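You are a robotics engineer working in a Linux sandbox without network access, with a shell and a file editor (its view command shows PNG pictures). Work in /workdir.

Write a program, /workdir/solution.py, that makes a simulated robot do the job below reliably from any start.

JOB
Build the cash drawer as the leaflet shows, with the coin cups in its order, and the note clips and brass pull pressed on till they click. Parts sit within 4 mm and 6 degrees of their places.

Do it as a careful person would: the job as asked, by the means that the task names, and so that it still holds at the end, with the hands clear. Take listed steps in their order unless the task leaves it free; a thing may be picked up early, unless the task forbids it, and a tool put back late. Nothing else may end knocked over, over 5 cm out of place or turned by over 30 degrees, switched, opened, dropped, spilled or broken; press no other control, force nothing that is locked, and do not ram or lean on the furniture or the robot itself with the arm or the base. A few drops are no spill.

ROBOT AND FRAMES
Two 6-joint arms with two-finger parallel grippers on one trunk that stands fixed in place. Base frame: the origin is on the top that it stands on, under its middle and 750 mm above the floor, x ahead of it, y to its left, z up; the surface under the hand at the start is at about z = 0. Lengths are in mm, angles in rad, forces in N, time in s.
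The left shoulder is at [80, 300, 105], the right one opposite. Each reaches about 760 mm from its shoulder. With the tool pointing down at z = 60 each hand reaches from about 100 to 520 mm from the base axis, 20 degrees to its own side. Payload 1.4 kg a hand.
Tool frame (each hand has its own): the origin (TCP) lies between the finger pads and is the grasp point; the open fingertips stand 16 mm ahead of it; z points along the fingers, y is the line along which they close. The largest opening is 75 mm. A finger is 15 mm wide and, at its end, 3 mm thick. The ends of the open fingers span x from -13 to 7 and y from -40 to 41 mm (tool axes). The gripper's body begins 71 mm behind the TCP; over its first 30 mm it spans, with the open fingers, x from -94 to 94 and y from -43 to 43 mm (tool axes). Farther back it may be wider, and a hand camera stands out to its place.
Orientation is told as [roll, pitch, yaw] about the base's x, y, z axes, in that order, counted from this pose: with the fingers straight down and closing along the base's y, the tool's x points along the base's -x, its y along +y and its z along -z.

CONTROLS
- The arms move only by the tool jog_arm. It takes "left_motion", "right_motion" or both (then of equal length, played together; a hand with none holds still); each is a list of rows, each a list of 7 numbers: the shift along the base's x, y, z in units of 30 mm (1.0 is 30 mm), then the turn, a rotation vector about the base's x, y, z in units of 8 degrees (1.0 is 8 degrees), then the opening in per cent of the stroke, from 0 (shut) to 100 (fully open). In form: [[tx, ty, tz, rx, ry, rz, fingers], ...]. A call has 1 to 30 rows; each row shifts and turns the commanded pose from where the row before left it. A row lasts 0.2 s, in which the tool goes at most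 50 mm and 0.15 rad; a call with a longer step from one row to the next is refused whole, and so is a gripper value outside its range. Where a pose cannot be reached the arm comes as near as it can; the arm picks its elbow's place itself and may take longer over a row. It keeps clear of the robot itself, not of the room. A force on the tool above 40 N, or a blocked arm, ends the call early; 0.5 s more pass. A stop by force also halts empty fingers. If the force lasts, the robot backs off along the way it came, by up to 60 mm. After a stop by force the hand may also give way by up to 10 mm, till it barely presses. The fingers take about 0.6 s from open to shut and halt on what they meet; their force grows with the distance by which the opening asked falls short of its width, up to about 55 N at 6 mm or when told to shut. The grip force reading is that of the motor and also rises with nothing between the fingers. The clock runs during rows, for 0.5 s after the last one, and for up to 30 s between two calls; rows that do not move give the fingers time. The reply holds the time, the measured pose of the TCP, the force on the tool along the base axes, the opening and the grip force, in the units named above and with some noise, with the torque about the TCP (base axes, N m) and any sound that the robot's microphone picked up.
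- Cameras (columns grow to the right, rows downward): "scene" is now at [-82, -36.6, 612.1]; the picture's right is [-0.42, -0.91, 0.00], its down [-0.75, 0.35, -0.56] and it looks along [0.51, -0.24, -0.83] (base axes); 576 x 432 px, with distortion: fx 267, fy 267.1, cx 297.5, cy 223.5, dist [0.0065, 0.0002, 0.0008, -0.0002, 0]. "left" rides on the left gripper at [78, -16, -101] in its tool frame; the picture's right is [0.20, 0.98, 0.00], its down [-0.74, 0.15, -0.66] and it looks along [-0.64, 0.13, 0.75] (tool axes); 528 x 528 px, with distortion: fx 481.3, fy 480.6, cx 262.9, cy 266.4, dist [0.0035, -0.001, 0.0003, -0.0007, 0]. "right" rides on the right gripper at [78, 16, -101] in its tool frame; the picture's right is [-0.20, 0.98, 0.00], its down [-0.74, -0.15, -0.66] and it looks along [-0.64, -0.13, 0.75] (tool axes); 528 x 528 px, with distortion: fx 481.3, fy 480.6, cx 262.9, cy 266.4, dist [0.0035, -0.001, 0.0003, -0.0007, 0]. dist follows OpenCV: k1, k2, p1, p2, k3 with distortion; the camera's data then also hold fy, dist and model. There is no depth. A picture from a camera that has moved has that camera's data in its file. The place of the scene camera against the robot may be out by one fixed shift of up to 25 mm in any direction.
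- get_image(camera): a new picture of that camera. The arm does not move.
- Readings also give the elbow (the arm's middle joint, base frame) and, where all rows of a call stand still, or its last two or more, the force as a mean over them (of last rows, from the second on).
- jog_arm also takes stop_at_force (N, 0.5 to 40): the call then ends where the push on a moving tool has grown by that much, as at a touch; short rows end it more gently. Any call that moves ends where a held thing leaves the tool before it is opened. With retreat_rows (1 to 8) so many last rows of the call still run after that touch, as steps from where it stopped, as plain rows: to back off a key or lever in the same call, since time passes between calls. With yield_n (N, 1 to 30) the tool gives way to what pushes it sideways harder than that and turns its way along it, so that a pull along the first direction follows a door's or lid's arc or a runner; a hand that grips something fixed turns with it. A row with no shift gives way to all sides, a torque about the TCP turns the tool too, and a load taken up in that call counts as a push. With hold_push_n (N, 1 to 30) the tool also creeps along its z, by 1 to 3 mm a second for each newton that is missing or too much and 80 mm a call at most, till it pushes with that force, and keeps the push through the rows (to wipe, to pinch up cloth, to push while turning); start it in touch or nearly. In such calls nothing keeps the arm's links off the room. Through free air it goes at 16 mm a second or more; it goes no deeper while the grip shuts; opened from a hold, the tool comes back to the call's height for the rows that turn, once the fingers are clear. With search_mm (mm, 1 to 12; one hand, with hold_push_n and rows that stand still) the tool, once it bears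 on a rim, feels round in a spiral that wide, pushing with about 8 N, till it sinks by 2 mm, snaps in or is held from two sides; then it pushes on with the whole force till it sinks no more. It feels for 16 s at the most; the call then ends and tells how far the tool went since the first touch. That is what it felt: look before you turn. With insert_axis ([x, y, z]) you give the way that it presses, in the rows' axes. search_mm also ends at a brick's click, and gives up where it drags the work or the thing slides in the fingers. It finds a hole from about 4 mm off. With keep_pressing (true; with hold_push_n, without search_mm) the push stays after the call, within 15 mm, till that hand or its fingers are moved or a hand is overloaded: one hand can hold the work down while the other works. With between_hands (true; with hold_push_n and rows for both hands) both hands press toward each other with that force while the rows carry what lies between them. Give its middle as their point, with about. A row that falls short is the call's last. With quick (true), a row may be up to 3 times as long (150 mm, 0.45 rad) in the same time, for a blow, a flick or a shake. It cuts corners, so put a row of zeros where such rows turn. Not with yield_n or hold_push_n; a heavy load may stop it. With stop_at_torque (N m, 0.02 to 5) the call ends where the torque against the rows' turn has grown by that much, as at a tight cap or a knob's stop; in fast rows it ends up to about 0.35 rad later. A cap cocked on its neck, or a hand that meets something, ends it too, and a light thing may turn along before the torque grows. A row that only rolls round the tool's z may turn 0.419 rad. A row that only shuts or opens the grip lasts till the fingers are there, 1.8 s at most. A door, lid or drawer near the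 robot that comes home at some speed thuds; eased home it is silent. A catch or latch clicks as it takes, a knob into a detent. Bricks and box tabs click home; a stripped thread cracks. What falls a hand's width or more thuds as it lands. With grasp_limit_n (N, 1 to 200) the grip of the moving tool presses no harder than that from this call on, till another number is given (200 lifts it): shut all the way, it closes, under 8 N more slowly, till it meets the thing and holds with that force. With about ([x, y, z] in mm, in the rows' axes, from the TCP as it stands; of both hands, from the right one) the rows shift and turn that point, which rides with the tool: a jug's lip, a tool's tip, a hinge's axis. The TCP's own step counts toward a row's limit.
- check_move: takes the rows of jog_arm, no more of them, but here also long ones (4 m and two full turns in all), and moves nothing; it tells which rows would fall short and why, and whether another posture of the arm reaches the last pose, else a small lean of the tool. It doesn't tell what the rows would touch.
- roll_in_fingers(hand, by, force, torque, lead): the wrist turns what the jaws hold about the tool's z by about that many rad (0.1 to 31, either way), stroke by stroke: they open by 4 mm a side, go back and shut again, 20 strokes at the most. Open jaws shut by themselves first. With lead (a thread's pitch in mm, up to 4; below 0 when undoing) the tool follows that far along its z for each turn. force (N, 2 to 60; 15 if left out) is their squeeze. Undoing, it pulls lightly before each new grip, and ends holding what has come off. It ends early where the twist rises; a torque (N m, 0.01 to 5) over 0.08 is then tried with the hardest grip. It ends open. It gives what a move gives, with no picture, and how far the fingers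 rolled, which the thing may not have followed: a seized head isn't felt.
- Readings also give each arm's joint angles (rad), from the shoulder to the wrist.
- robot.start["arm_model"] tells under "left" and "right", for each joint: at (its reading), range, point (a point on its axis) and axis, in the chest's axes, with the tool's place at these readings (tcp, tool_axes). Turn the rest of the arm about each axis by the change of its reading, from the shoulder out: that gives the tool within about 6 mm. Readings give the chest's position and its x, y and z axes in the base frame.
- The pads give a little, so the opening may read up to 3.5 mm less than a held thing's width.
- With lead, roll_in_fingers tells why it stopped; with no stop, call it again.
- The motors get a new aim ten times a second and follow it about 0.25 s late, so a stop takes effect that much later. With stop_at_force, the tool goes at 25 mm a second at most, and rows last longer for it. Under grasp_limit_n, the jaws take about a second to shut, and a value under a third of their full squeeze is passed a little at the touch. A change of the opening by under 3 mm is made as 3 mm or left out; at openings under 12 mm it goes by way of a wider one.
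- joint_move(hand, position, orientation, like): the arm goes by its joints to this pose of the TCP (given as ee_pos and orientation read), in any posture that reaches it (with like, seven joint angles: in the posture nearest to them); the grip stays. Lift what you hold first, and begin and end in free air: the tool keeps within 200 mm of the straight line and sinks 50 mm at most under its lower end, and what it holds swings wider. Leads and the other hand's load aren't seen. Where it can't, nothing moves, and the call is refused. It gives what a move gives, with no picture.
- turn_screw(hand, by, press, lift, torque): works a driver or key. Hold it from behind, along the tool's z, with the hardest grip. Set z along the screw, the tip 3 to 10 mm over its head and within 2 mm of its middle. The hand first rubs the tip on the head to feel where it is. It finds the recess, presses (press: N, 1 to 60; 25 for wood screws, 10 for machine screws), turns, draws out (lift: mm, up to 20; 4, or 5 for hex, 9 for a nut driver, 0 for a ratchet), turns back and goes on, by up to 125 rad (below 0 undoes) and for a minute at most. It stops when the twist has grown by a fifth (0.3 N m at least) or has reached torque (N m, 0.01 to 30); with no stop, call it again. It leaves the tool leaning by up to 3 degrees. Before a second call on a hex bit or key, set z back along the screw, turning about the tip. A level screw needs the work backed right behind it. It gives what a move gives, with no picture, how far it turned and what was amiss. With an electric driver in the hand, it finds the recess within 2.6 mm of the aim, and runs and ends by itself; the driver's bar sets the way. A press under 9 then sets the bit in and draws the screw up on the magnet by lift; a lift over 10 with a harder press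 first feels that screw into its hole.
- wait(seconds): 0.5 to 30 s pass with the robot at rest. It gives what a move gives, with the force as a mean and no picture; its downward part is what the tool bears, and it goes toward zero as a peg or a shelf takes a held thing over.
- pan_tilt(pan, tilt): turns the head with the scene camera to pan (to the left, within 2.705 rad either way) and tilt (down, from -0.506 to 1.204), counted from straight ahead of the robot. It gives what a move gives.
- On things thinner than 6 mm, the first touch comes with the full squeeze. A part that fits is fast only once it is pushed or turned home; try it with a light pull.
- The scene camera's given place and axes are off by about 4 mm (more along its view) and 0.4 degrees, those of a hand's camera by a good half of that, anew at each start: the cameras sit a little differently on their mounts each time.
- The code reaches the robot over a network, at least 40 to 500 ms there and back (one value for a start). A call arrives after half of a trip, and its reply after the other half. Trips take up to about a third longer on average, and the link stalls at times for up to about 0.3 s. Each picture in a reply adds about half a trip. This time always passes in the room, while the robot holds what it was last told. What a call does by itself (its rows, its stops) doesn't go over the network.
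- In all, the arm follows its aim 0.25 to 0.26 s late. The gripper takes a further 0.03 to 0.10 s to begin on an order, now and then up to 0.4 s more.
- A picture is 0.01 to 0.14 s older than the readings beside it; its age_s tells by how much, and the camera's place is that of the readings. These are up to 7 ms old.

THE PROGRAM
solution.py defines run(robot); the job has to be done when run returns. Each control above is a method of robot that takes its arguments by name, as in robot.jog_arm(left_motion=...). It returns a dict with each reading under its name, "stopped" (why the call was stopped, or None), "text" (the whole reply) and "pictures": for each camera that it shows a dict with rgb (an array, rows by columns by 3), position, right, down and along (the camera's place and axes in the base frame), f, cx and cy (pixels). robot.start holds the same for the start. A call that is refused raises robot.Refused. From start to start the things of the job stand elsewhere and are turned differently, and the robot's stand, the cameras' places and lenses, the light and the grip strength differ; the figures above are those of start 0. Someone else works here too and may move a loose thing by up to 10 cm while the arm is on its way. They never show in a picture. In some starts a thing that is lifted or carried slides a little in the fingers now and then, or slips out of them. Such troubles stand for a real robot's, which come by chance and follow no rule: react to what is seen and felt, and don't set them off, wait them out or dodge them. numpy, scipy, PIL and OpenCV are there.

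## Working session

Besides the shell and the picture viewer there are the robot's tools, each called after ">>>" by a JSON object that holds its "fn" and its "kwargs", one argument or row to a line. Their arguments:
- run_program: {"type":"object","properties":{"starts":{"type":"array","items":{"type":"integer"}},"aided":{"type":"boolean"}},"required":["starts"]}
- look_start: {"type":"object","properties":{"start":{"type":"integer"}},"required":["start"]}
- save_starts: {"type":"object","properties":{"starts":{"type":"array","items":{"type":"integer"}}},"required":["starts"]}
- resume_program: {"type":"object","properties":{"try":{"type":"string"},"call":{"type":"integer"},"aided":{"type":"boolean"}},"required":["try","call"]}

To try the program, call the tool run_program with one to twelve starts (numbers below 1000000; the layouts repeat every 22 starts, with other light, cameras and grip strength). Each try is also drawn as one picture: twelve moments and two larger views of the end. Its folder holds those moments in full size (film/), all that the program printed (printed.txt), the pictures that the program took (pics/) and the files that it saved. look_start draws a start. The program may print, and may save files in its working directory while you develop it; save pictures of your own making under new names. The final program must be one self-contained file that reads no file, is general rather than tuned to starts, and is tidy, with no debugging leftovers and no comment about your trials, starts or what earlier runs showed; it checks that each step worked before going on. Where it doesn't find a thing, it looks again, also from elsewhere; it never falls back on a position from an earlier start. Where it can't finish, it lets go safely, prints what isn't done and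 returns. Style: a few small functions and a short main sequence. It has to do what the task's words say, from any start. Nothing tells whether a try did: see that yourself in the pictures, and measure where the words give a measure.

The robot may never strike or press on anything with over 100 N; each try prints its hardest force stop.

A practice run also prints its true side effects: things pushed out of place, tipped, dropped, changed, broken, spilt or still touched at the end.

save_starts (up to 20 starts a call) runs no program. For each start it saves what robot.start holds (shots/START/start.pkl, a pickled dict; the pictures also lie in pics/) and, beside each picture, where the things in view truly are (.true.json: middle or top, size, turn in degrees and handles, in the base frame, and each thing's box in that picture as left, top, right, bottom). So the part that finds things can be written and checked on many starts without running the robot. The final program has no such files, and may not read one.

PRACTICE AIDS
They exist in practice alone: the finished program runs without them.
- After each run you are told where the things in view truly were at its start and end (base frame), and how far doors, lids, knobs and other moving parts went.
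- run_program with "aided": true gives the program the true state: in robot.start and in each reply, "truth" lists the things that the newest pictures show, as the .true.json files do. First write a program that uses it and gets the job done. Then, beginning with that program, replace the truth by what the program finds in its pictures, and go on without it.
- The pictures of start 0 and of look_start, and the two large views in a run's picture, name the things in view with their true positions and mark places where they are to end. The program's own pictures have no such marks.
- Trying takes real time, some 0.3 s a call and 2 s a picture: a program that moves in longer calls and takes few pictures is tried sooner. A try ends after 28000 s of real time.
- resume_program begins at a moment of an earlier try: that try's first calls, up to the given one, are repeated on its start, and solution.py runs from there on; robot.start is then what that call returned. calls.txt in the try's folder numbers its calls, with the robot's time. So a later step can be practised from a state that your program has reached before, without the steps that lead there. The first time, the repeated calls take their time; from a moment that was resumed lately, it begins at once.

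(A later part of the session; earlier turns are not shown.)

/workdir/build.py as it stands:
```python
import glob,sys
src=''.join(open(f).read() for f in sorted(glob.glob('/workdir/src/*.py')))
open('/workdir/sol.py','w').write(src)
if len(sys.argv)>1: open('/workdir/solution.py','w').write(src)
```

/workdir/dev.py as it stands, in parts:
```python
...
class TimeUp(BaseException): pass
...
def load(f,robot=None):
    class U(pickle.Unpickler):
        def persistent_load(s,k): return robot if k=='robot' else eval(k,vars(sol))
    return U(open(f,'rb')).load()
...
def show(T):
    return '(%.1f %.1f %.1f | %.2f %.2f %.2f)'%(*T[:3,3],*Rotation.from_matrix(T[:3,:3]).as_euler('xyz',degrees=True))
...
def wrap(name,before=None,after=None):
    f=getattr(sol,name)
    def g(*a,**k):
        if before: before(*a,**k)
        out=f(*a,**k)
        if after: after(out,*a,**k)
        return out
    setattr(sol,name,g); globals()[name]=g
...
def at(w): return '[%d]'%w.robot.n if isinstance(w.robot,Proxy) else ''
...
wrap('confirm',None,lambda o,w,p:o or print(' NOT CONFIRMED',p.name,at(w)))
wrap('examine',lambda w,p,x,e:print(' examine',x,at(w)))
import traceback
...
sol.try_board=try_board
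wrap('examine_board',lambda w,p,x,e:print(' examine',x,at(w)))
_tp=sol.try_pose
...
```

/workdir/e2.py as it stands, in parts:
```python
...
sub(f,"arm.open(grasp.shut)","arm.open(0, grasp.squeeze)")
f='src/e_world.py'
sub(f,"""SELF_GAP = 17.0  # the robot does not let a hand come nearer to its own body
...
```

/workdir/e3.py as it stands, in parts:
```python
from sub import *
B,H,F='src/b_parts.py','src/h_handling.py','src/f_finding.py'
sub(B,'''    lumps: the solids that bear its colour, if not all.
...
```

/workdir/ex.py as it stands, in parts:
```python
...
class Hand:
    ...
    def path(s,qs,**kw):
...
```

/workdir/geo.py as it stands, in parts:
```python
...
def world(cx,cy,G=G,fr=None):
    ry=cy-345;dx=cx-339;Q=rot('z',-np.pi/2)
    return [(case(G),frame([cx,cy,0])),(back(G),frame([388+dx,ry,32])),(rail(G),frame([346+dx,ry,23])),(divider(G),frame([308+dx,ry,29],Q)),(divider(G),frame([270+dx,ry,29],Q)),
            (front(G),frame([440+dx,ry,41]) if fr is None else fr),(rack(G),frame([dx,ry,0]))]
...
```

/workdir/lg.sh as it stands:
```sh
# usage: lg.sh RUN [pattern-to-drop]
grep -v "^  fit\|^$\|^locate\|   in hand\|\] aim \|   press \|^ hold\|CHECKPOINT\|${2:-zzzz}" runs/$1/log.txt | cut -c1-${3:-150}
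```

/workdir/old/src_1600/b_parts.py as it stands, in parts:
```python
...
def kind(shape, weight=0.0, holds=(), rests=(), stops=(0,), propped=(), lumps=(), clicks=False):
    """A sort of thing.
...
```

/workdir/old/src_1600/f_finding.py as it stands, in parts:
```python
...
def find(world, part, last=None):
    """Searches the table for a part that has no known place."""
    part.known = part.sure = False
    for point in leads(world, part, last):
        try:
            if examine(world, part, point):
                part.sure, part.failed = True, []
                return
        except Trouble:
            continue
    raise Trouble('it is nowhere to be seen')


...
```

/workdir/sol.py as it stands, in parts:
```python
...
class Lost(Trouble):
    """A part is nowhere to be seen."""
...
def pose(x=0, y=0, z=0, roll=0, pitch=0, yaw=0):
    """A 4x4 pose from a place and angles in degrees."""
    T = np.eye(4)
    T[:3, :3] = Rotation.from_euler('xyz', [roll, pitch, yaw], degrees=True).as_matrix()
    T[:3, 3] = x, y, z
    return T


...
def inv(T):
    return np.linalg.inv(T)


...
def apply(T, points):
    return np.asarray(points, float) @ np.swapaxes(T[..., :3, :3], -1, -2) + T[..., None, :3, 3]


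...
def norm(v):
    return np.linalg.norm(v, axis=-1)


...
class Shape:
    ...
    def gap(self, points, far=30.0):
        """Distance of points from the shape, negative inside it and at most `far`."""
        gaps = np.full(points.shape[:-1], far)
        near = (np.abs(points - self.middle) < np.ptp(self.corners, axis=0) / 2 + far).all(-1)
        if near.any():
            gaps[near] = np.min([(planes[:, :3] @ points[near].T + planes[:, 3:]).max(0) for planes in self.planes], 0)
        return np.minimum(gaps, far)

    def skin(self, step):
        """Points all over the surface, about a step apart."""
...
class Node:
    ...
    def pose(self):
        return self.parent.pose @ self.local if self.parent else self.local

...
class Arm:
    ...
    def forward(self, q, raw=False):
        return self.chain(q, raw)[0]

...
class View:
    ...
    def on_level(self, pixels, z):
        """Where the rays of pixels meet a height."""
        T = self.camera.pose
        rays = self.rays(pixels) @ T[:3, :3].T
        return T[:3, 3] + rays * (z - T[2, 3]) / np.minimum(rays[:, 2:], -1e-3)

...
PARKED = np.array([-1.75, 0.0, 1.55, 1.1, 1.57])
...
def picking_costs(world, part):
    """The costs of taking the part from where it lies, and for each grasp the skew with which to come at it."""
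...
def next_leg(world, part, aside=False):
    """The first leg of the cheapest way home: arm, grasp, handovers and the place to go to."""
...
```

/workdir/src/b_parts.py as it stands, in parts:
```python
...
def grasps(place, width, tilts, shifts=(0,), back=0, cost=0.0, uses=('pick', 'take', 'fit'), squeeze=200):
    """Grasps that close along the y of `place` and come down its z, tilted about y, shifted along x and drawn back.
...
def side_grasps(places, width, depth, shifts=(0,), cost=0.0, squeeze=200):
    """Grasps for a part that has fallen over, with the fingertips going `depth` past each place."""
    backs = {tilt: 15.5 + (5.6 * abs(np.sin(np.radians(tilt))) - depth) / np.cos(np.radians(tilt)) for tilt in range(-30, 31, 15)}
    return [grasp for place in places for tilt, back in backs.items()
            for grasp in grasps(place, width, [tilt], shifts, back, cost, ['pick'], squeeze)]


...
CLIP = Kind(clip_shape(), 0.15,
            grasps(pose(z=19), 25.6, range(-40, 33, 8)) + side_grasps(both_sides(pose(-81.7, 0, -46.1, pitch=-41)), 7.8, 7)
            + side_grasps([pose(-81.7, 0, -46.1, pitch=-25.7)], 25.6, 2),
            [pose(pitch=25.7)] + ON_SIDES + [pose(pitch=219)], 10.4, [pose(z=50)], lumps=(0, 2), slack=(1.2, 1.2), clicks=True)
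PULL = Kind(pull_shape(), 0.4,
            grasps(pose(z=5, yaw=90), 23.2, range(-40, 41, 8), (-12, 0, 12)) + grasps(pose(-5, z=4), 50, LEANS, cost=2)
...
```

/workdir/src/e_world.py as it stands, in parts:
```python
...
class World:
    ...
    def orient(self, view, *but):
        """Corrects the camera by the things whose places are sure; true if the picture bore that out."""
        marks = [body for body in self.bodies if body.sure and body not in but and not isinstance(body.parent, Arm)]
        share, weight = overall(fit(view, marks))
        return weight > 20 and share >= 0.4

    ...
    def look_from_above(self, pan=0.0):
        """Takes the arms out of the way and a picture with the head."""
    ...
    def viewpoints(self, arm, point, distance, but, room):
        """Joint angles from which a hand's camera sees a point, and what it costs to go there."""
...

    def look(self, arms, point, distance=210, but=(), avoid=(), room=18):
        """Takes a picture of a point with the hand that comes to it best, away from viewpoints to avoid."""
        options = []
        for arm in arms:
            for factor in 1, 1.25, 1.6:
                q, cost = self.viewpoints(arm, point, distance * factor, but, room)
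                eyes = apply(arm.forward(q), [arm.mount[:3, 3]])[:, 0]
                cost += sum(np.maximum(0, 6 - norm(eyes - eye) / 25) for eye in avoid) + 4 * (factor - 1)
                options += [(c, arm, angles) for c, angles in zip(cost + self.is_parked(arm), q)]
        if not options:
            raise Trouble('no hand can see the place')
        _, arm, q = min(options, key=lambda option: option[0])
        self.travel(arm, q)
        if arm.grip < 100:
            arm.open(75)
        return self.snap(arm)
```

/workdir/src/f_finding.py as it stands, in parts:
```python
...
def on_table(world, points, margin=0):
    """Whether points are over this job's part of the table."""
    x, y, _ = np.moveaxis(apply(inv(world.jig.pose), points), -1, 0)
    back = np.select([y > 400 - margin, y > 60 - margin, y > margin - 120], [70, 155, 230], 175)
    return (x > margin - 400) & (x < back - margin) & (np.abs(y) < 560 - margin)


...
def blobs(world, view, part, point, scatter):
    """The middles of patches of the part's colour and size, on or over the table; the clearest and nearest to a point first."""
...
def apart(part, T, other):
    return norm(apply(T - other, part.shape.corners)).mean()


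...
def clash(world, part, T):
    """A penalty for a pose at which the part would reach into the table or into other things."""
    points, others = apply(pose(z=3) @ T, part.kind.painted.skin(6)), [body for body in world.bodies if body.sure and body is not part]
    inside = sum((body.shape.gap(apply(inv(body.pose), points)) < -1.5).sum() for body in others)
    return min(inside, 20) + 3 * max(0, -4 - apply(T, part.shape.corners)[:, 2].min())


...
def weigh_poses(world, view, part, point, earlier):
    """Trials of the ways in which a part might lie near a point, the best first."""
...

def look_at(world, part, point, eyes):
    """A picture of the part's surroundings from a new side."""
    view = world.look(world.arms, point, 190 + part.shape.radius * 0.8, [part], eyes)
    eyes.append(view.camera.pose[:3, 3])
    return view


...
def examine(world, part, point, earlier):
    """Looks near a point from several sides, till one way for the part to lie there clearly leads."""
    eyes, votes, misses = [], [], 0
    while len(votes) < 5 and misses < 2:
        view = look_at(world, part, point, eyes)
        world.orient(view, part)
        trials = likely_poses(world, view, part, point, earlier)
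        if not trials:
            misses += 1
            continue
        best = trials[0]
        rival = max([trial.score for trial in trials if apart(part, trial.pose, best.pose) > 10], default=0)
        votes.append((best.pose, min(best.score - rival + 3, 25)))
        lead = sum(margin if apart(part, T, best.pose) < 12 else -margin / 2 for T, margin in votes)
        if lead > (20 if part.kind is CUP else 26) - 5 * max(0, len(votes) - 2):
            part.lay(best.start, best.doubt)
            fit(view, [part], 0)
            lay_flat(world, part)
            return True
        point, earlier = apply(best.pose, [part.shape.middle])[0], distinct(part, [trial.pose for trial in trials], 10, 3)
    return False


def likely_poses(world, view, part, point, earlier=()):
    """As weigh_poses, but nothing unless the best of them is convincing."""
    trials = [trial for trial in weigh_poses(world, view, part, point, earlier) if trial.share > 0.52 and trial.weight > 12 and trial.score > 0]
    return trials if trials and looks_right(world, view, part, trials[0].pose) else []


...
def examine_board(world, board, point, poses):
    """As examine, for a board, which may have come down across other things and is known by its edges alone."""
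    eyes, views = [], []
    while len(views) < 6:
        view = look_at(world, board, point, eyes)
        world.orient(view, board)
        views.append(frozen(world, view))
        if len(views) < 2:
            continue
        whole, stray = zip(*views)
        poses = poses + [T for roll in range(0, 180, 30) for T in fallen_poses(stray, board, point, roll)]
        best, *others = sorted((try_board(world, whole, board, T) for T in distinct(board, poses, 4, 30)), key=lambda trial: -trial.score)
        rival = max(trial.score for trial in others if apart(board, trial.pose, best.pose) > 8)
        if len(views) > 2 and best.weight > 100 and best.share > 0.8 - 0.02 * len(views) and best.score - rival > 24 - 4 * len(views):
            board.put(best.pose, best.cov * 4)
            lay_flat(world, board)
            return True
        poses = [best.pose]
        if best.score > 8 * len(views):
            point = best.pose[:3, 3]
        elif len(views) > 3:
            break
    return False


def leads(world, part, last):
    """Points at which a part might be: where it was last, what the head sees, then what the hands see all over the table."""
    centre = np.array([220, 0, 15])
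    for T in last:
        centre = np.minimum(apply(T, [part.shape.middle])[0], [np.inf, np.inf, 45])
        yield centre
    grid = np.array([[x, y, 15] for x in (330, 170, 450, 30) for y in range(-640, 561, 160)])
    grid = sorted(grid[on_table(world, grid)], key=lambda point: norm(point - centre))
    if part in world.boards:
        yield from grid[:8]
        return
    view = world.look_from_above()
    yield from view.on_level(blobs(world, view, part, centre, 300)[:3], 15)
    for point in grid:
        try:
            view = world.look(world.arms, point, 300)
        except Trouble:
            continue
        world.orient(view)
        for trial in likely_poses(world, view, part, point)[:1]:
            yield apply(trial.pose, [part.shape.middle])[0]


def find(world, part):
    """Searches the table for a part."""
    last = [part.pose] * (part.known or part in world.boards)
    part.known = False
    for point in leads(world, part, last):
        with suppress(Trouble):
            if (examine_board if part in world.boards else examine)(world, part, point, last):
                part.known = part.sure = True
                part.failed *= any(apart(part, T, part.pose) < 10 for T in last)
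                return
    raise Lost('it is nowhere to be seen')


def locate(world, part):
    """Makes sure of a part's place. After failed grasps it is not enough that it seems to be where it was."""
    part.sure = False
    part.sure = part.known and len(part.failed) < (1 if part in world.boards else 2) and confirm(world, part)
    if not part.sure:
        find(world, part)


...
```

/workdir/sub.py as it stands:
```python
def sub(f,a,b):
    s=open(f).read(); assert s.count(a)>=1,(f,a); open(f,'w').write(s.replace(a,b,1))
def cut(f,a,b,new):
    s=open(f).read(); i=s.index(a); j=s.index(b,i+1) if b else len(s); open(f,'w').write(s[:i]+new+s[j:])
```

```bash
cd /workdir && cat x34.py ms.py; python x34.py runs/041_start1 104 113 118 120 122 124 126 2>&1 | tail -3
```

```text
from dev import *
ims=[]
for n in sys.argv[2:]:
    w,a,pic=load('runs/%s/v%04d.pkl'%(sys.argv[1],int(n))); im=cv2.imdecode(pic['rgb'],1)[::-1,::-1,::-1]; ims.append(im)
cv2.imwrite('tmp/b.png',cv2.hconcat(ims))
import sys,cv2,numpy as np
run=sys.argv[1]; ns=sys.argv[2:]; ims=[]
for n in ns:
    im=cv2.imread('runs/%s/o%04d.jpg'%(run,int(n)))
    if im is None: print('no',n); continue
    im=cv2.copyMakeBorder(im,0,528-im.shape[0],0,576-im.shape[1],0); cv2.putText(im,n,(3,16),0,.6,(0,255,255),2); ims.append(im)
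c=min(3,len(ims)); ims+=[ims[0]*0]*(-len(ims)%c)
cv2.imwrite('tmp/a.png',cv2.vconcat([cv2.hconcat(ims[i:i+c]) for i in range(0,len(ims),c)]))
    return U(open(f,'rb')).load()
             ~~~~^^^^^^^^
FileNotFoundError: [Errno 2] No such file or directory: 'runs/runs/041_start1/v0104.pkl'
```

```bash
cd /workdir && python ms.py 041_start1 104 118 120 122 124 126; ls runs/041_start1 | head -20; ls runs/041_start1/pics | sed -n 1,200p | tr '\n' ' ' | cut -c1-900
```

```text
calls.txt
ck0188.pkl
ck0232.pkl
drop.pkl
film
film.png
log.txt
o0008.jpg
o0010.jpg
o0012.jpg
o0014.jpg
o0016.jpg
o0018.jpg
o0020.jpg
o0024.jpg
o0026.jpg
o0028.jpg
o0030.jpg
o0032.jpg
o0037.jpg
000_left.json 000_left.png 000_right.json 000_right.png 000_scene.json 000_scene.png 010_scene.json 010_scene.png 012_scene.json 012_scene.png 015_right.json 015_right.png 017_right.json 017_right.png 020_right.json 020_right.png 022_right.json 022_right.png 025_right.json 025_right.png 031_left.json 031_left.png 033_left.json 033_left.png 036_left.json 036_left.png 038_left.json 038_left.png 041_left.json 041_left.png 048_right.json 048_right.png 050_right.json 050_right.png 053_right.json 053_right.png 055_right.json 055_right.png 058_right.json 058_right.png 060_right.json 060_right.png 064_right.json 064_right.png 066_right.json 066_right.png 069_right.json 069_right.png 071_right.json 071_right.png 074_right.json 074_right.png 076_right.json 076_right.png 079_right.json 079_right.png 082_right.json 082_right.png 085_right.json 085_right.png 088_right.json 088_right.png 090_right.jso
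```

View /workdir/tmp/a.png

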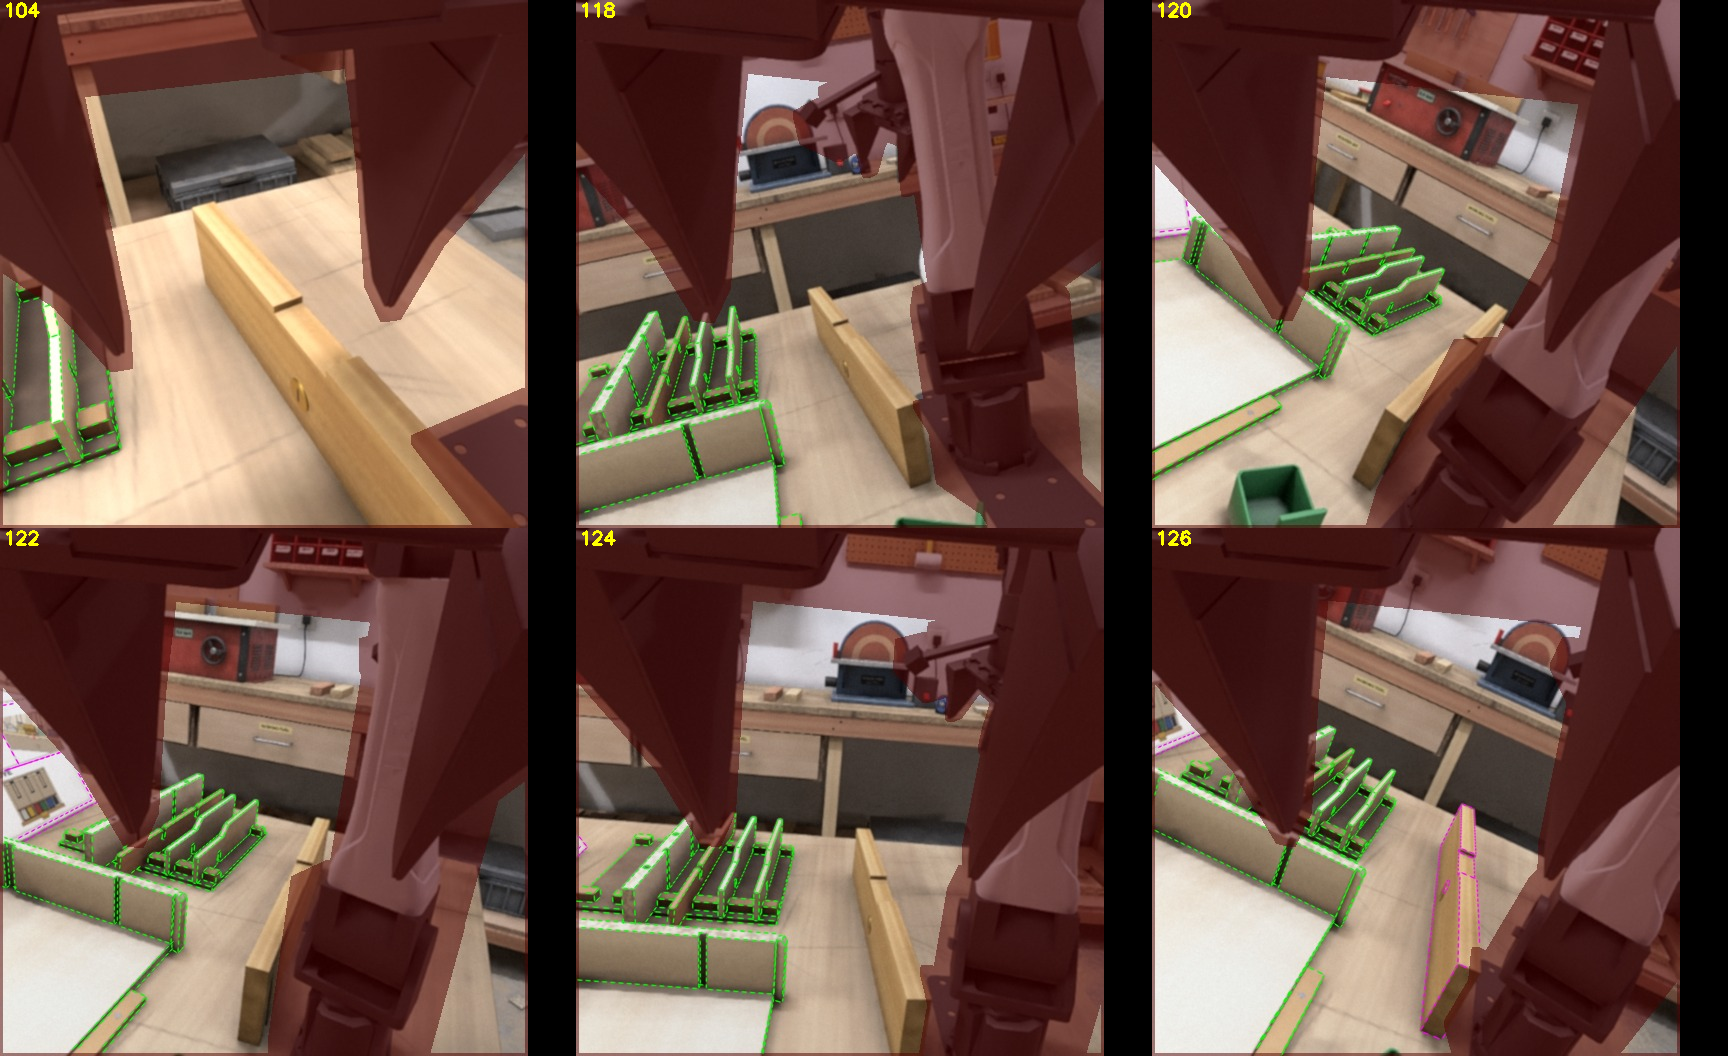

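```bash
cd /workdir && cp -r src old/src_051 && python - <<'E'
from sub import *
f='src/f_finding.py'
sub(f,'''    points, others = apply(pose(z=3) @ T, part.kind.painted.skin(6)), [body for body in world.bodies if body.sure and body is not part]
    inside = sum((body.shape.gap(apply(inv(body.pose), points)) < -1.5).sum() for body in others)
''','''    points, others = apply(pose(z=3) @ T, part.kind.painted.skin(6)), [body for body in world.bodies if body.sure and body is not part]
    inside = sum((body.shape.gap(apply(inv(body.pose), points)) < -1.5).sum() for body in others)
''')
sub(f,'''def look_at(world, part, point, eyes):
    """A picture of the part's surroundings from a new side."""
    view = world.look(world.arms, point, 190 + part.shape.radius * 0.8, [part], eyes)
''','''def look_at(world, part, point, eyes, facing=np.zeros(3)):
    """A picture of the part's surroundings from a new side."""
    view = world.look(world.arms, point, 190 + part.shape.radius * 0.8, [part], eyes, facing=facing)
''')
sub(f,'''    eyes, votes, misses = [], [], 0
    while len(votes) < 5 and misses < 2:
        view = look_at(world, part, point, eyes)
''','''    eyes, votes, misses = [], [], 0
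    while len(votes) < 5 and misses < 2:
        face = earlier[0][:3, np.ptp(part.shape.corners, axis=0).argmin()] if earlier and part in world.boards else np.zeros(3)
        view = look_at(world, part, point, eyes, face)
''')
sub(f,'''        if len(views) > 2 and best.weight > 100 and best.share > 0.8 - 0.02 * len(views) and best.score - rival > 24 - 4 * len(views):
''','''        clear = best.weight > 100 and best.share > 0.8 - 0.02 * len(views) and best.score - rival > 24 - 4 * len(views)
        if len(views) > 2 and clear and on_table(world, best.pose[:3, 3]):
''')
cut(f,'def leads(','def locate(','''def leads(world, part, last):
    """Points at which a part might be, each with the way to look for it there and the poses that it might have.

    First comes where it was last, then what the head sees, then what the hands see all over the table.
    """
    centre, is_board = np.array([220, 0, 15]), part in world.boards
    for T in last:
        centre = np.minimum(apply(T, [part.shape.middle])[0], [np.inf, np.inf, 45])
        yield examine_board if is_board else examine, centre, last
    if not is_board:
        view = world.look_from_above()
        yield from ((examine, point, last) for point in view.on_level(blobs(world, view, part, centre, 300)[:3], 15))
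    grid = np.array([[x, y, 15] for x in (330, 170, 450, 30) for y in range(-640, 561, 160)])
    grid = sorted(grid[on_table(world, grid)], key=lambda point: norm(point - centre))
    for point in grid:
        try:
            view = world.look(world.arms, point, 300)
        except Trouble:
            continue
        world.orient(view)
        for trial in likely_poses(world, view, part, point)[:1]:
            yield examine, apply(trial.pose, [part.shape.middle])[0], [trial.pose]
    yield from ((examine_board, point, last) for point in grid[:8 * is_board])


def find(world, part):
    """Searches the table for a part."""
    last = [part.pose] * (part.known or part in world.boards)
    part.known = False
    for search, point, poses in leads(world, part, last):
        with suppress(Trouble):
            if search(world, part, point, poses):
                part.known = part.sure = True
                part.failed *= any(apart(part, T, part.pose) < 10 for T in last)
                return
    raise Lost('it is nowhere to be seen')


''')
sub(f,'''    trials = [trial for trial in weigh_poses(world, view, part, point, earlier) if trial.share > 0.52 and trial.weight > 12 and trial.score > 0]
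''','''    trials = [trial for trial in weigh_poses(world, view, part, point, earlier) if trial.share > 0.52 and trial.weight > 12 and trial.score > 0]
    trials = [trial for trial in trials if part not in world.boards or on_table(world, trial.pose[:3, 3])]
''')
f='src/e_world.py'
sub(f,'''avoid=(), room=18):
        """Takes a picture of a point with the hand that comes to it best, away from viewpoints to avoid."""''','''avoid=(), room=18, facing=np.zeros(3)):
        """Takes a picture of a point with the hand that comes to it best: away from viewpoints to avoid, and along a line to face."""''')
sub(f,''' + 4 * (factor - 1)
''',''' + 4 * (factor - 1)
                cost -= 16 * np.abs((eyes - point) @ facing) / norm(eyes - point)
''')
E
python build.py; cat > x37.py <<'E'
from dev import *
w,a,pic=load('runs/047_start67/v0061.pkl') if os.path.exists('runs/047_start67/v0061.pkl') else None
p=w.boards[4]; p.known=False
point=np.array([141,-439,35.]); facing=pose(yaw=5)[:3,0]
for arm in w.arms:
  for d in 200,250,320,400,500:
    q,c=w.viewpoints(arm,point,d,[p],18)
    if not len(q): print(arm.side,d,0); continue
    eyes=apply(arm.forward(q),[arm.mount[:3,3]])[:,0]; f=(eyes-point)@facing/norm(eyes-point)
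    k=np.argsort(-abs(f))[:5]
    print(arm.side,d,len(q),f[k],c[k],eyes[k[0]])
print(on_table(w,np.array([[552,-447,9],[540,-348,9],[440,-560,9],[141,-439,9]])))
E
python x37.py
```

```text
left 200 0
left 250 0
left 320 0
left 400 0
left 500 6 [ 0.2   0.2   0.19 -0.11 -0.11] [3.13 3.18 3.32 3.34 3.56] [203.47   0.53 268.47]
right 200 19 [-0.71 -0.7   0.67 -0.61 -0.53] [2.92 2.79 2.82 2.98 2.62] [  -3.3  -435.63  175.23]
right 250 0
right 320 0
right 400 0
right 500 0
[False False  True  True]
```

```bash
cd /workdir && python - <<'E'
from sub import *
f='src/f_finding.py'
sub(f,'''def look_at(world, part, point, eyes, facing=np.zeros(3)):
    """A picture of the part's surroundings from a new side."""
    view = world.look(world.arms, point, 190 + part.shape.radius * 0.8, [part], eyes, facing=facing)
''','''def look_at(world, part, point, eyes, poses=()):
    """A picture of the part's surroundings from a new side; given a board's likely poses, a close one of the marks on its face."""
    distance, facing = 190 + part.shape.radius * 0.8, np.zeros(3)
    if poses and part in world.boards:
        distance, facing = 200, poses[0][:3, np.ptp(part.shape.corners, axis=0).argmin()]
    view = world.look(world.arms, point, distance, [part], eyes, facing=facing)
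''')
sub(f,'''        face = earlier[0][:3, np.ptp(part.shape.corners, axis=0).argmin()] if earlier and part in world.boards else np.zeros(3)
        view = look_at(world, part, point, eyes, face)
''','''        view = look_at(world, part, point, eyes, earlier)
''')
f='src/h_handling.py'
sub(f,'''    part.sure = False
    leg = next_leg(world, part, aside)
''','''    part.sure = part.known = False
    leg = next_leg(world, part, aside)
    part.known = True
''')
E
grep -n "known" src/*.py | cut -c1-170
```

```text
src/c_arm.py:212:        """Goes by the joints to angles close by, after which the robot's aim is known exactly."""
src/d_vision.py:85:                  if node not in bodies and (node.known if isinstance(node, Body) else not beyond)]
src/e_world.py:16:    """A thing on the table. `known`: it has a place; `sure`: that place can guide a camera."""
src/e_world.py:21:        self.known = self.sure = self.clicked = self.fitted = False
src/e_world.py:31:        self.known, self.sure = True, False
src/e_world.py:36:    """The robot, the things and what is known of them."""
src/e_world.py:61:        around = [(self.jig, BENCHES)] * self.jig.known + self.planned
src/e_world.py:62:        return [(body, body.shape) for body in self.bodies if body.known and body not in but] + around + [(ORIGIN, STAND)]
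src/f_finding.py:39:    """For each pixel, from -1 to 1, how much it looks like the part and not like something known."""
src/f_finding.py:114:    saved = kalman.x.copy(), kalman.cov.copy(), body.base, body.parent, body.known
src/f_finding.py:118:    kalman.x, kalman.cov, body.base, body.parent, body.known = saved
src/f_finding.py:165:    """Whether another part of the same kind is known to have this pose."""
src/f_finding.py:252:    """Two copies of a view that stay valid when its camera moves on: the whole, and one without the edges of known things."""
src/f_finding.py:256:    known, stray = view.outline([body for body in world.bodies if body.known]), copy.copy(view)
src/f_finding.py:257:    lines = np.rint(np.stack([known.pixels - known.along, known.pixels + known.along], 1)).astype(np.int32)
src/f_finding.py:301:    """As examine, for a board, which may have come down across other things and is known by its edges alone."""
src/f_finding.py:353:    last = [part.pose] * (part.known or part in world.boards)
src/f_finding.py:354:    part.known = False
src/f_finding.py:358:                part.known = part.sure = True
src/f_finding.py:367:    part.sure = part.known and len(part.failed) < (1 if part in world.boards else 2) and confirm(world, part)
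src/f_finding.py:401:        body.known, body.sure = True, body in (world.jig, *riders[:3]) or support.get(body, [0])[0] > 0.6
src/g_planning.py:207:    return [part for part in world.parts if part.known and part.parent in (None, world.rack) and not part.fitted and part not in but]
src/g_planning.py:228:        other.known = False
src/g_planning.py:231:        other.known = True
src/i_main.py:45:    for part in [part for part in world.parts if part.known and has_moved(world, view, part)]:Traceback (most recent call last):
  File "<stdin>", line 18, in <module>
  File "/workdir/sub.py", line 2, in sub
    s=open(f).read(); assert s.count(a)>=1,(f,a); open(f,'w').write(s.replace(a,b,1))
                             ^^^^^^^^^^^^^
AssertionError: ('src/h_handling.py', '    part.sure = False\n    leg = next_leg(world, part, aside)\n')
```

```bash
cd /workdir && python - <<'E'
from sub import *
f='src/i_main.py'
sub(f,'''    part.sure = False
    leg = next_leg(world, part, aside)
''','''    try:
        leg = next_leg(world, part, aside)
    except Trouble:
        find(world, part)
        leg = next_leg(world, part, aside)
    part.sure = False
''')
f='src/f_finding.py'
sub(f,'''    points, others = apply(pose(z=3) @ T, part.kind.painted.skin(6)), [body for body in world.bodies if body.sure and body is not part]
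''','''    points = apply(pose(z=3) @ T, part.kind.painted.skin(6))
    others = [body for body in world.bodies if body.sure and body is not part or body is world.leaflet]
''')
sub('dev.py',"wrap('examine',lambda w,p,x,e:print(' examine',x,at(w)))","wrap('examine',lambda w,p,x,e:print(' examine',x,at(w)))")
sub('dev.py',"wrap('examine_board',lambda w,p,x,e:print(' examine',x,at(w)))","wrap('examine_board',lambda w,p,x,e:print(' examine board',x,at(w)))")
E
python build.py; grep -n "sure" src/g_planning.py src/e_world.py; cat stop_hook.py; cat x27.py
```

```text
src/e_world.py:16:    """A thing on the table. `known`: it has a place; `sure`: that place can guide a camera."""
src/e_world.py:21:        self.known = self.sure = self.clicked = self.fitted = False
src/e_world.py:31:        self.known, self.sure = True, False
src/e_world.py:87:        """Corrects the camera by the things whose places are sure; true if the picture bore that out."""
src/e_world.py:88:        marks = [body for body in self.bodies if body.sure and body not in but and not isinstance(body.parent, Arm)]
src/e_world.py:171:        if self.jig.sure:
_adv=sol.advance; N0=[]
def advance(w,p):
    N0.append(w.robot.n)
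    if w.robot.n>N0[0]+220: raise TimeUp()
    _adv(w,p)
    if p.fitted: raise TimeUp()
sol.advance=advance
from dd import *
# plan for the found boards
def plan(s):
    w,_=load('tmp/found%d.pkl'%s); p=w.boards[s%5]
    for a in w.arms: a.q=np.r_[PARKED,0]
    p.failed=[]
    c=picking_costs(w,p)[0]
    print('==',s,p.name,show(p.pose),'pick costs L %.1f R %.1f'%(c[0].min(),c[1].min()),'n',np.isfinite(c).sum(1),'fit',fitting_costs(w,p,p.goal).min(1))
    others=in_the_way(w,p) or hemming_in(w,p)
    if others: print('   first',[o.name for o in others])
    try:
        leg=sol.next_leg(w,p)
    except Trouble as e: print('   TROUBLE',e)
    return w,p
if __name__=='__main__':
    for s in list(map(int,sys.argv[1:])) or CASES: plan(s)
```

```bash
cd /workdir && python - <<'E'
from sub import *
f='src/f_finding.py'
sub(f,'''    part.known = False
    for search''','''    part.known = part.sure = False
    for search''')
sub(f,'''    part.sure = False
    part.sure = part.known and''','''    part.sure = False
    part.sure = part.known and''')
E
python build.py; sh lg.sh 047_start68 "step \|peck" 170 | awk '/LEG note clip/{f=1} f' | head -70; ls runs/047_start68/tr*
```

```text
LEG note clip  left grasp 22 w7 c0.0 tilt 15 skew 0 -> PASS home tilt 100 4s
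   over [662] T(-1.1 6.9 0.3|22 t90) C(-50.4 -6.4)
   [666] stops so far: 1, the hardest at 40 N / stopped in row 5 (left hand): the force on the tool passed its limit at 40 N (the readings are from after the stop); the c
FOLLOW FAILED from [0.86 0.3  1.87 0.76 1.78 0.87] to [0.86 0.27 1.79 0.87 1.78 0.87] at [0.85 0.25 1.8  0.79 1.81 0.87] cmd [0.85 0.25 1.8  0.79 1.81 0.87] (316.2 25.3 5
note clip: the left arm was stopped: stopped in row 5 (left hand): the force on the tool passed its limit at 40 N (the readings are from after the stop); the commanded po
RECOVER [666] [('left', 0.0, True), ('right', 75.0, False)]
   [667] stops so far: 1, the hardest at 40 N
FOLLOW FAILED from [0.85 0.25 1.8  0.79 1.81 0.87] to [0.85 0.25 1.8  0.79 1.81 0.87] at [0.85 0.25 1.8  0.79 1.81 0.87] cmd [0.85 0.25 1.8  0.79 1.81 0.87] (316.3 25.4 5
   [668] stops so far: 1, the hardest at 40 N
   [669] stops so far: 1, the hardest at 40 N
   [670] stops so far: 1, the hardest at 40 N
   [671] stops so far: 1, the hardest at 40 N
   [672] stops so far: 1, the hardest at 40 N
   [674] stops so far: 1, the hardest at 40 N
 NOT CONFIRMED note clip [675]
find note clip [675]
 examine [371.1   21.32  45.  ] [675]
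   [676] stops so far: 1, the hardest at 40 N
  weigh 677 0.81/43 score 31 rival 10 (447.4 31.7 19.5 | 177.85 -40.76 1.40) 
   [678] stops so far: 1, the hardest at 40 N
  weigh 679 0.82/58 score 31 rival -7 (446.5 30.7 16.7 | 179.14 -39.97 0.22) 
FOUND note clip [679] (446.2 31.8 19.2 | 179.95 -39.42 -0.41)
LOCATED note clip [679] (446.2 31.8 19.2 | 179.95 -39.42 -0.41)
   [680] stops so far: 1, the hardest at 40 N
   [681] stops so far: 1, the hardest at 40 N
   [682] stops so far: 1, the hardest at 40 N
note clip: no grasp gets at it
RECOVER [684] [('left', 75.0, False), ('right', 75.0, False)]
   [685] stops so far: 1, the hardest at 40 N
   [686] stops so far: 1, the hardest at 40 N
LOCATED note clip [687] (446.1 31.8 19.6 | 179.97 -39.36 -0.47)
   [688] stops so far: 1, the hardest at 40 N
   [689] stops so far: 1, the hardest at 40 N
   [690] stops so far: 1, the hardest at 40 N
note clip: no grasp gets at it
RECOVER [692] [('left', 75.0, False), ('right', 75.0, False)]
   [693] stops so far: 1, the hardest at 40 N
   [694] stops so far: 1, the hardest at 40 N
LOCATED note clip [695] (446.0 32.2 19.9 | 179.96 -39.40 -0.39)
   [696] stops so far: 1, the hardest at 40 N
   [697] stops so far: 1, the hardest at 40 N
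   [698] stops so far: 1, the hardest at 40 N
note clip: no grasp gets at it
RECOVER [700] [('left', 75.0, False), ('right', 75.0, False)]
   [701] stops so far: 1, the hardest at 40 N
   [702] stops so far: 1, the hardest at 40 N
LOCATED note clip [703] (446.0 32.3 20.0 | 179.94 -39.43 -0.33)
   [704] stops so far: 1, the hardest at 40 N
   [705] stops so far: 1, the hardest at 40 N
   [706] stops so far: 1, the hardest at 40 N
note clip: no grasp gets at it
RECOVER [708] [('left', 75.0, False), ('right', 75.0, False)]
   [709] stops so far: 1, the hardest at 40 N
   [710] stops so far: 1, the hardest at 40 N
LOCATED note clip [711] (446.0 32.4 20.1 | 179.93 -39.46 -0.29)
   [712] stops so far: 1, the hardest at 40 N
   [713] stops so far: 1, the hardest at 40 N
   [714] stops so far: 1, the hardest at 40 N
note clip: no grasp gets at it
RECOVER [716] [('left', 75.0, False), ('right', 75.0, False)]
   [717] stops so far: 1, the hardest at 40 N
   [718] stops so far: 1, the hardest at 40 N
LOCATED note clip [719] (446.1 32.5 20.1 | 179.91 -39.48 -0.26)
   [720] stops so far: 1, the hardest at 40 N
   [721] stops so far: 1, the hardest at 40 N
   [722] stops so far: 1, the hardest at 40 N
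note clip: no grasp gets at it
RECOVER [724] [('left', 75.0, False), ('right', 75.0, False)]
   [725] stops so far: 1, the hardest at 40 N
   [726] stops so far: 1, the hardest at 40 N
runs/047_start68/tr0396.pkl
runs/047_start68/tr0666.pkl
runs/047_start68/tr0684.pkl
runs/047_start68/tr0692.pkl
runs/047_start68/tr0700.pkl
runs/047_start68/tr0708.pkl
runs/047_start68/tr0716.pkl
runs/047_start68/tr0724.pkl
runs/047_start68/tr0732.pkl
runs/047_start68/tr0740.pkl
runs/047_start68/tr0748.pkl
runs/047_start68/tr0756.pkl
runs/047_start68/tr0764.pkl
runs/047_start68/tr0772.pkl
```

```bash
cd /workdir && python ms.py 047_start68 662 677 679 687; cat > x38.py <<'E'
from dev import *
w,_=load('runs/047_start68/tr0684.pkl')
clip=[c for c in w.clips if c.pose[2,2]<-.5][0]
print(show(clip.pose),show(inv(w.holder.pose)@clip.pose))
print('roller',apply(inv(w.holder.pose)@clip.pose,[[-81.7,0,-46.1],[-21.1,0,7.3],[0,0,9],[0,0,-10]]))
for b in w.bodies: print(b.name,b.known,b.fitted,show(inv(w.holder.pose)@b.pose))
for a in w.arms: a.q=np.r_[PARKED,0]
c,sk=picking_costs(w,clip); print([(i,k,round(c[i,k],1),sk[i,k]) for i,k in np.argwhere(np.isfinite(c))])
try: sol.next_leg(w,clip)
except Trouble as e: print(e)
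E
python x38.py
```

```text
(446.1 31.8 19.2 | 179.95 -39.42 -0.42) (29.8 -111.6 19.2 | 179.95 -39.42 -0.38)
roller [[ -62.6  -110.97    2.91]
 [  18.12 -111.56    0.14]
 [  35.5  -111.68   12.22]
 [  23.44 -111.58   26.9 ]]
jig True False (-126.7 -315.3 0.0 | 0.00 0.00 0.13)
case True False (-127.1 -314.9 -0.0 | 0.00 0.00 0.18)
leaflet True False (44.9 -559.6 -0.3 | -0.60 -2.86 1.37)
rack True False (-104.8 -660.5 0.0 | 0.00 0.00 0.09)
clip holder True False (0.0 0.0 0.0 | 0.00 0.00 -0.00)
back board True True (-34.3 -314.5 34.2 | 0.08 -0.03 0.25)
cross rail True True (-169.0 -314.4 24.5 | -0.07 -0.18 0.13)
divider True True (-133.1 -269.1 31.1 | 0.08 0.01 0.33)
divider True True (-134.2 -361.1 31.0 | -0.08 0.00 0.44)
oak front True True (-240.5 -315.3 41.6 | 0.02 -0.68 0.13)
red cup True True (-203.2 -292.5 7.9 | -0.06 -0.08 0.28)
green cup True True (-201.6 -337.3 8.0 | 0.00 -0.01 -0.14)
blue cup True True (-202.4 -386.1 7.8 | 0.14 -0.20 0.80)
yellow cup True True (-202.3 -244.6 8.4 | 0.21 -0.24 0.50)
black cup True True (-200.8 -429.8 7.9 | 0.00 -0.31 0.45)
white cup True True (-202.3 -200.9 7.8 | 0.13 -0.12 -0.15)
note clip True False (0.3 0.6 50.6 | 0.09 -0.45 0.02)
note clip True False (0.5 50.8 50.4 | -0.45 -0.30 -0.46)
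note clip True False (29.8 -111.6 19.2 | 179.95 -39.42 -0.38)
brass pull True False (-128.6 103.5 16.2 | -0.06 0.05 -93.09)
[]
no grasp gets at it
```

View /workdir/tmp/a.png

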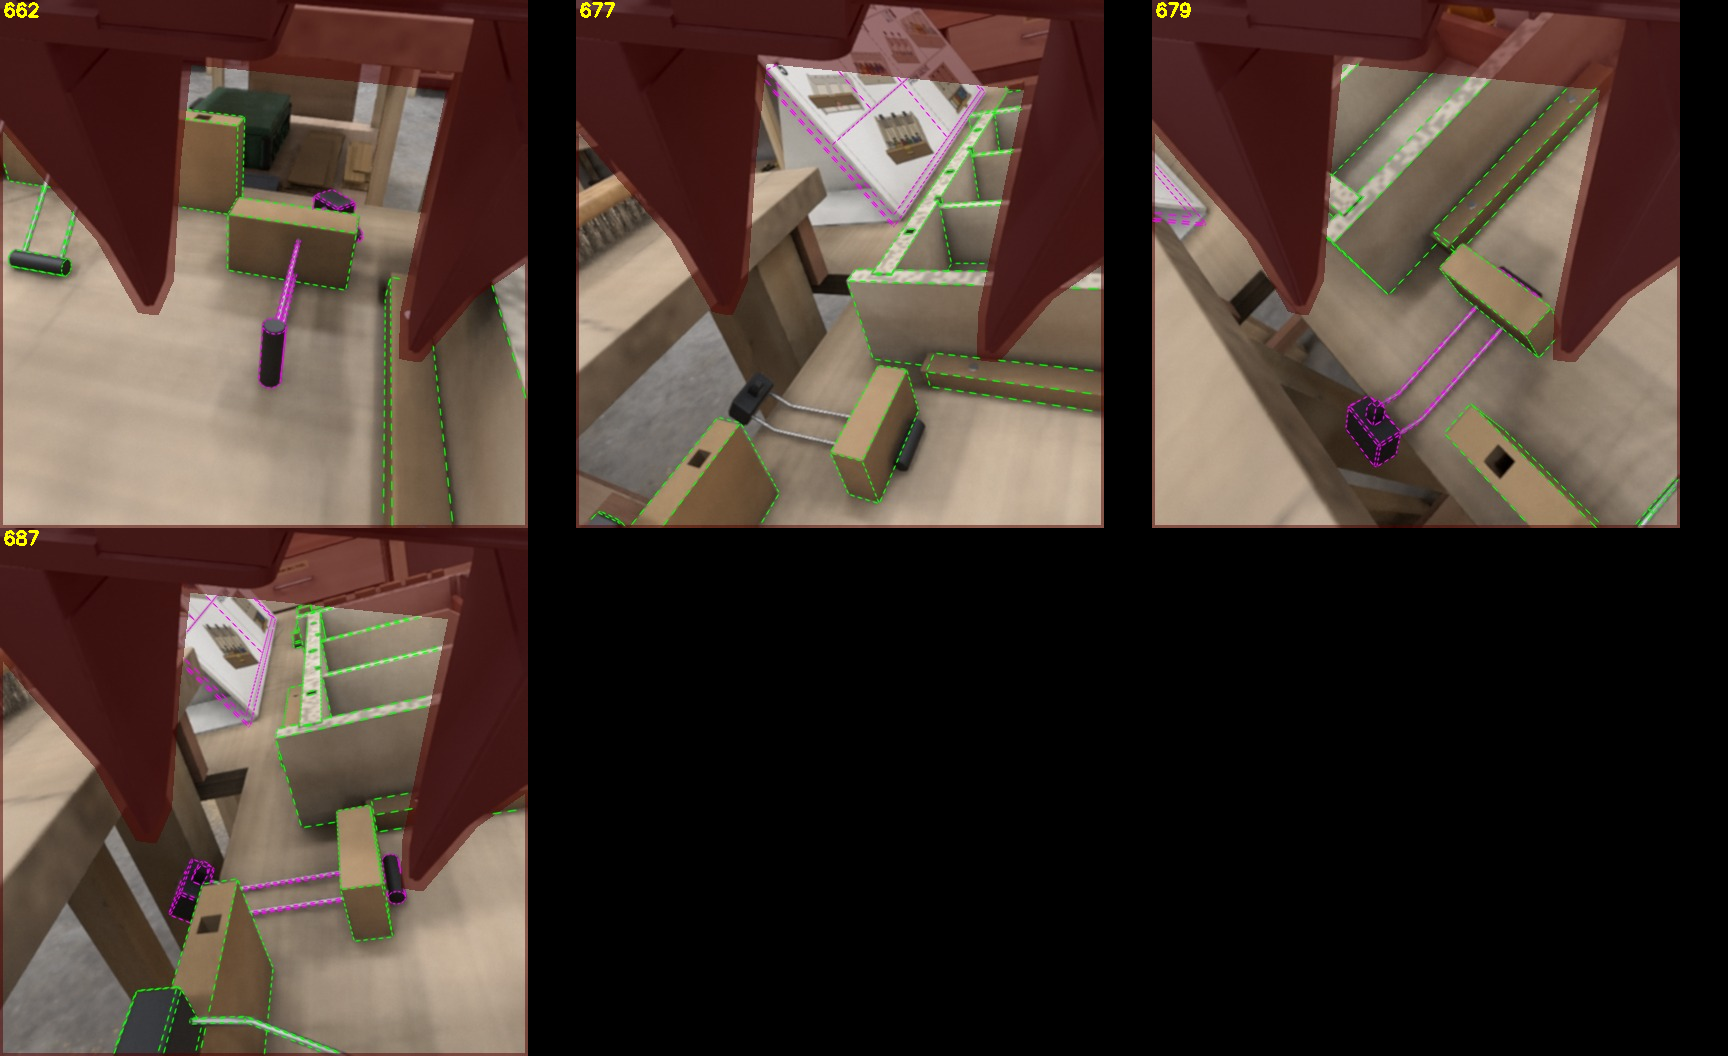

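```bash
cd /workdir && python - <<'E'
from sub import *
f='src/b_parts.py'
sub(f,'''            + side_grasps([pose(-81.7, 0, -46.1, pitch=-25.7)], 25.6, 2),
''','''            + side_grasps([pose(-81.7, 0, -46.1, pitch=-25.7)], 25.6, 2)
            + side_grasps([pose(-81.7, 0, -46.1, pitch=-219)], 25.6, 2, (0, 3.5)),
''')
E
python build.py; python x38.py | tail -3; python - <<'E'
from dev import *
T=CLIP.rests[3]; print(show(T), apply(T,[[-81.7,0,-46.1],[0,0,9]]))
for g in CLIP.grasps[50:]: print(g.number,show(T@g.pose),'tip',apply(T@g.pose,[[0,0,15.5]]))
E
```

```text
brass pull True False (-128.6 103.5 16.2 | -0.06 0.05 -93.09)
[(np.int64(0), np.int64(69), np.float64(4.9), np.int64(0)), (np.int64(1), np.int64(69), np.float64(4.9), np.int64(0))]
LEG note clip  left grasp 69 w25 c0.1 tilt 30 skew 0 -> PASS home tilt 171 5s
(0.0 0.0 19.8 | 180.00 -39.00 180.00) [[92.5   0.    4.16]
 [-5.66  0.   12.76]]
50 (84.3 0.0 18.4 | 180.00 30.00 180.00) tip [[92.04  0.    4.96]]
51 (84.3 0.0 18.4 | 180.00 -30.00 -0.00) tip [[92.04  0.    4.96]]
52 (87.8 0.0 18.4 | 180.00 30.00 180.00) tip [[95.54  0.    4.96]]
53 (87.8 0.0 18.4 | 180.00 -30.00 -0.00) tip [[95.54  0.    4.96]]
54 (88.6 0.0 18.6 | 180.00 15.00 180.00) tip [[92.65  0.    3.61]]
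55 (88.6 0.0 18.6 | 180.00 -15.00 -0.00) tip [[92.65  0.    3.61]]
56 (92.1 0.0 18.6 | 180.00 15.00 180.00) tip [[96.15  0.    3.61]]
57 (92.1 0.0 18.6 | 180.00 -15.00 -0.00) tip [[96.15  0.    3.61]]
58 (92.5 0.0 17.7 | 180.00 0.00 180.00) tip [[92.5   0.    2.16]]
59 (92.5 0.0 17.7 | 180.00 0.00 -0.00) tip [[92.5   0.    2.16]]
60 (96.0 0.0 17.7 | 180.00 0.00 180.00) tip [[96.    0.    2.16]]
61 (96.0 0.0 17.7 | 180.00 0.00 -0.00) tip [[96.    0.    2.16]]
62 (96.4 0.0 18.6 | 180.00 -15.00 180.00) tip [[92.36  0.    3.61]]
63 (96.4 0.0 18.6 | 180.00 15.00 0.00) tip [[92.36  0.    3.61]]
64 (99.9 0.0 18.6 | 180.00 -15.00 180.00) tip [[95.86  0.    3.61]]
65 (99.9 0.0 18.6 | 180.00 15.00 0.00) tip [[95.86  0.    3.61]]
66 (100.7 0.0 18.4 | 180.00 -30.00 180.00) tip [[92.97  0.    4.96]]
67 (100.7 0.0 18.4 | 180.00 30.00 0.00) tip [[92.97  0.    4.96]]
68 (104.2 0.0 18.4 | 180.00 -30.00 180.00) tip [[96.47  0.    4.96]]
69 (104.2 0.0 18.4 | 180.00 30.00 0.00) tip [[96.47  0.    4.96]]
```

```bash
cd /workdir && cat > part_hook.py <<'E'
START=int(os.getcwd().split('start')[1].split('_')[0])
_inst=sol.install
def install(w,parts):
    if START%22==1:
        _inst(w,w.boards); raise TimeUp()
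    _inst(w,w.boards[:1]); _inst(w,w.clips); raise TimeUp()
sol.install=install
E
cp part_hook.py hook.py; ls from.txt stop 2>/dev/null
```

```text
(no output)
```

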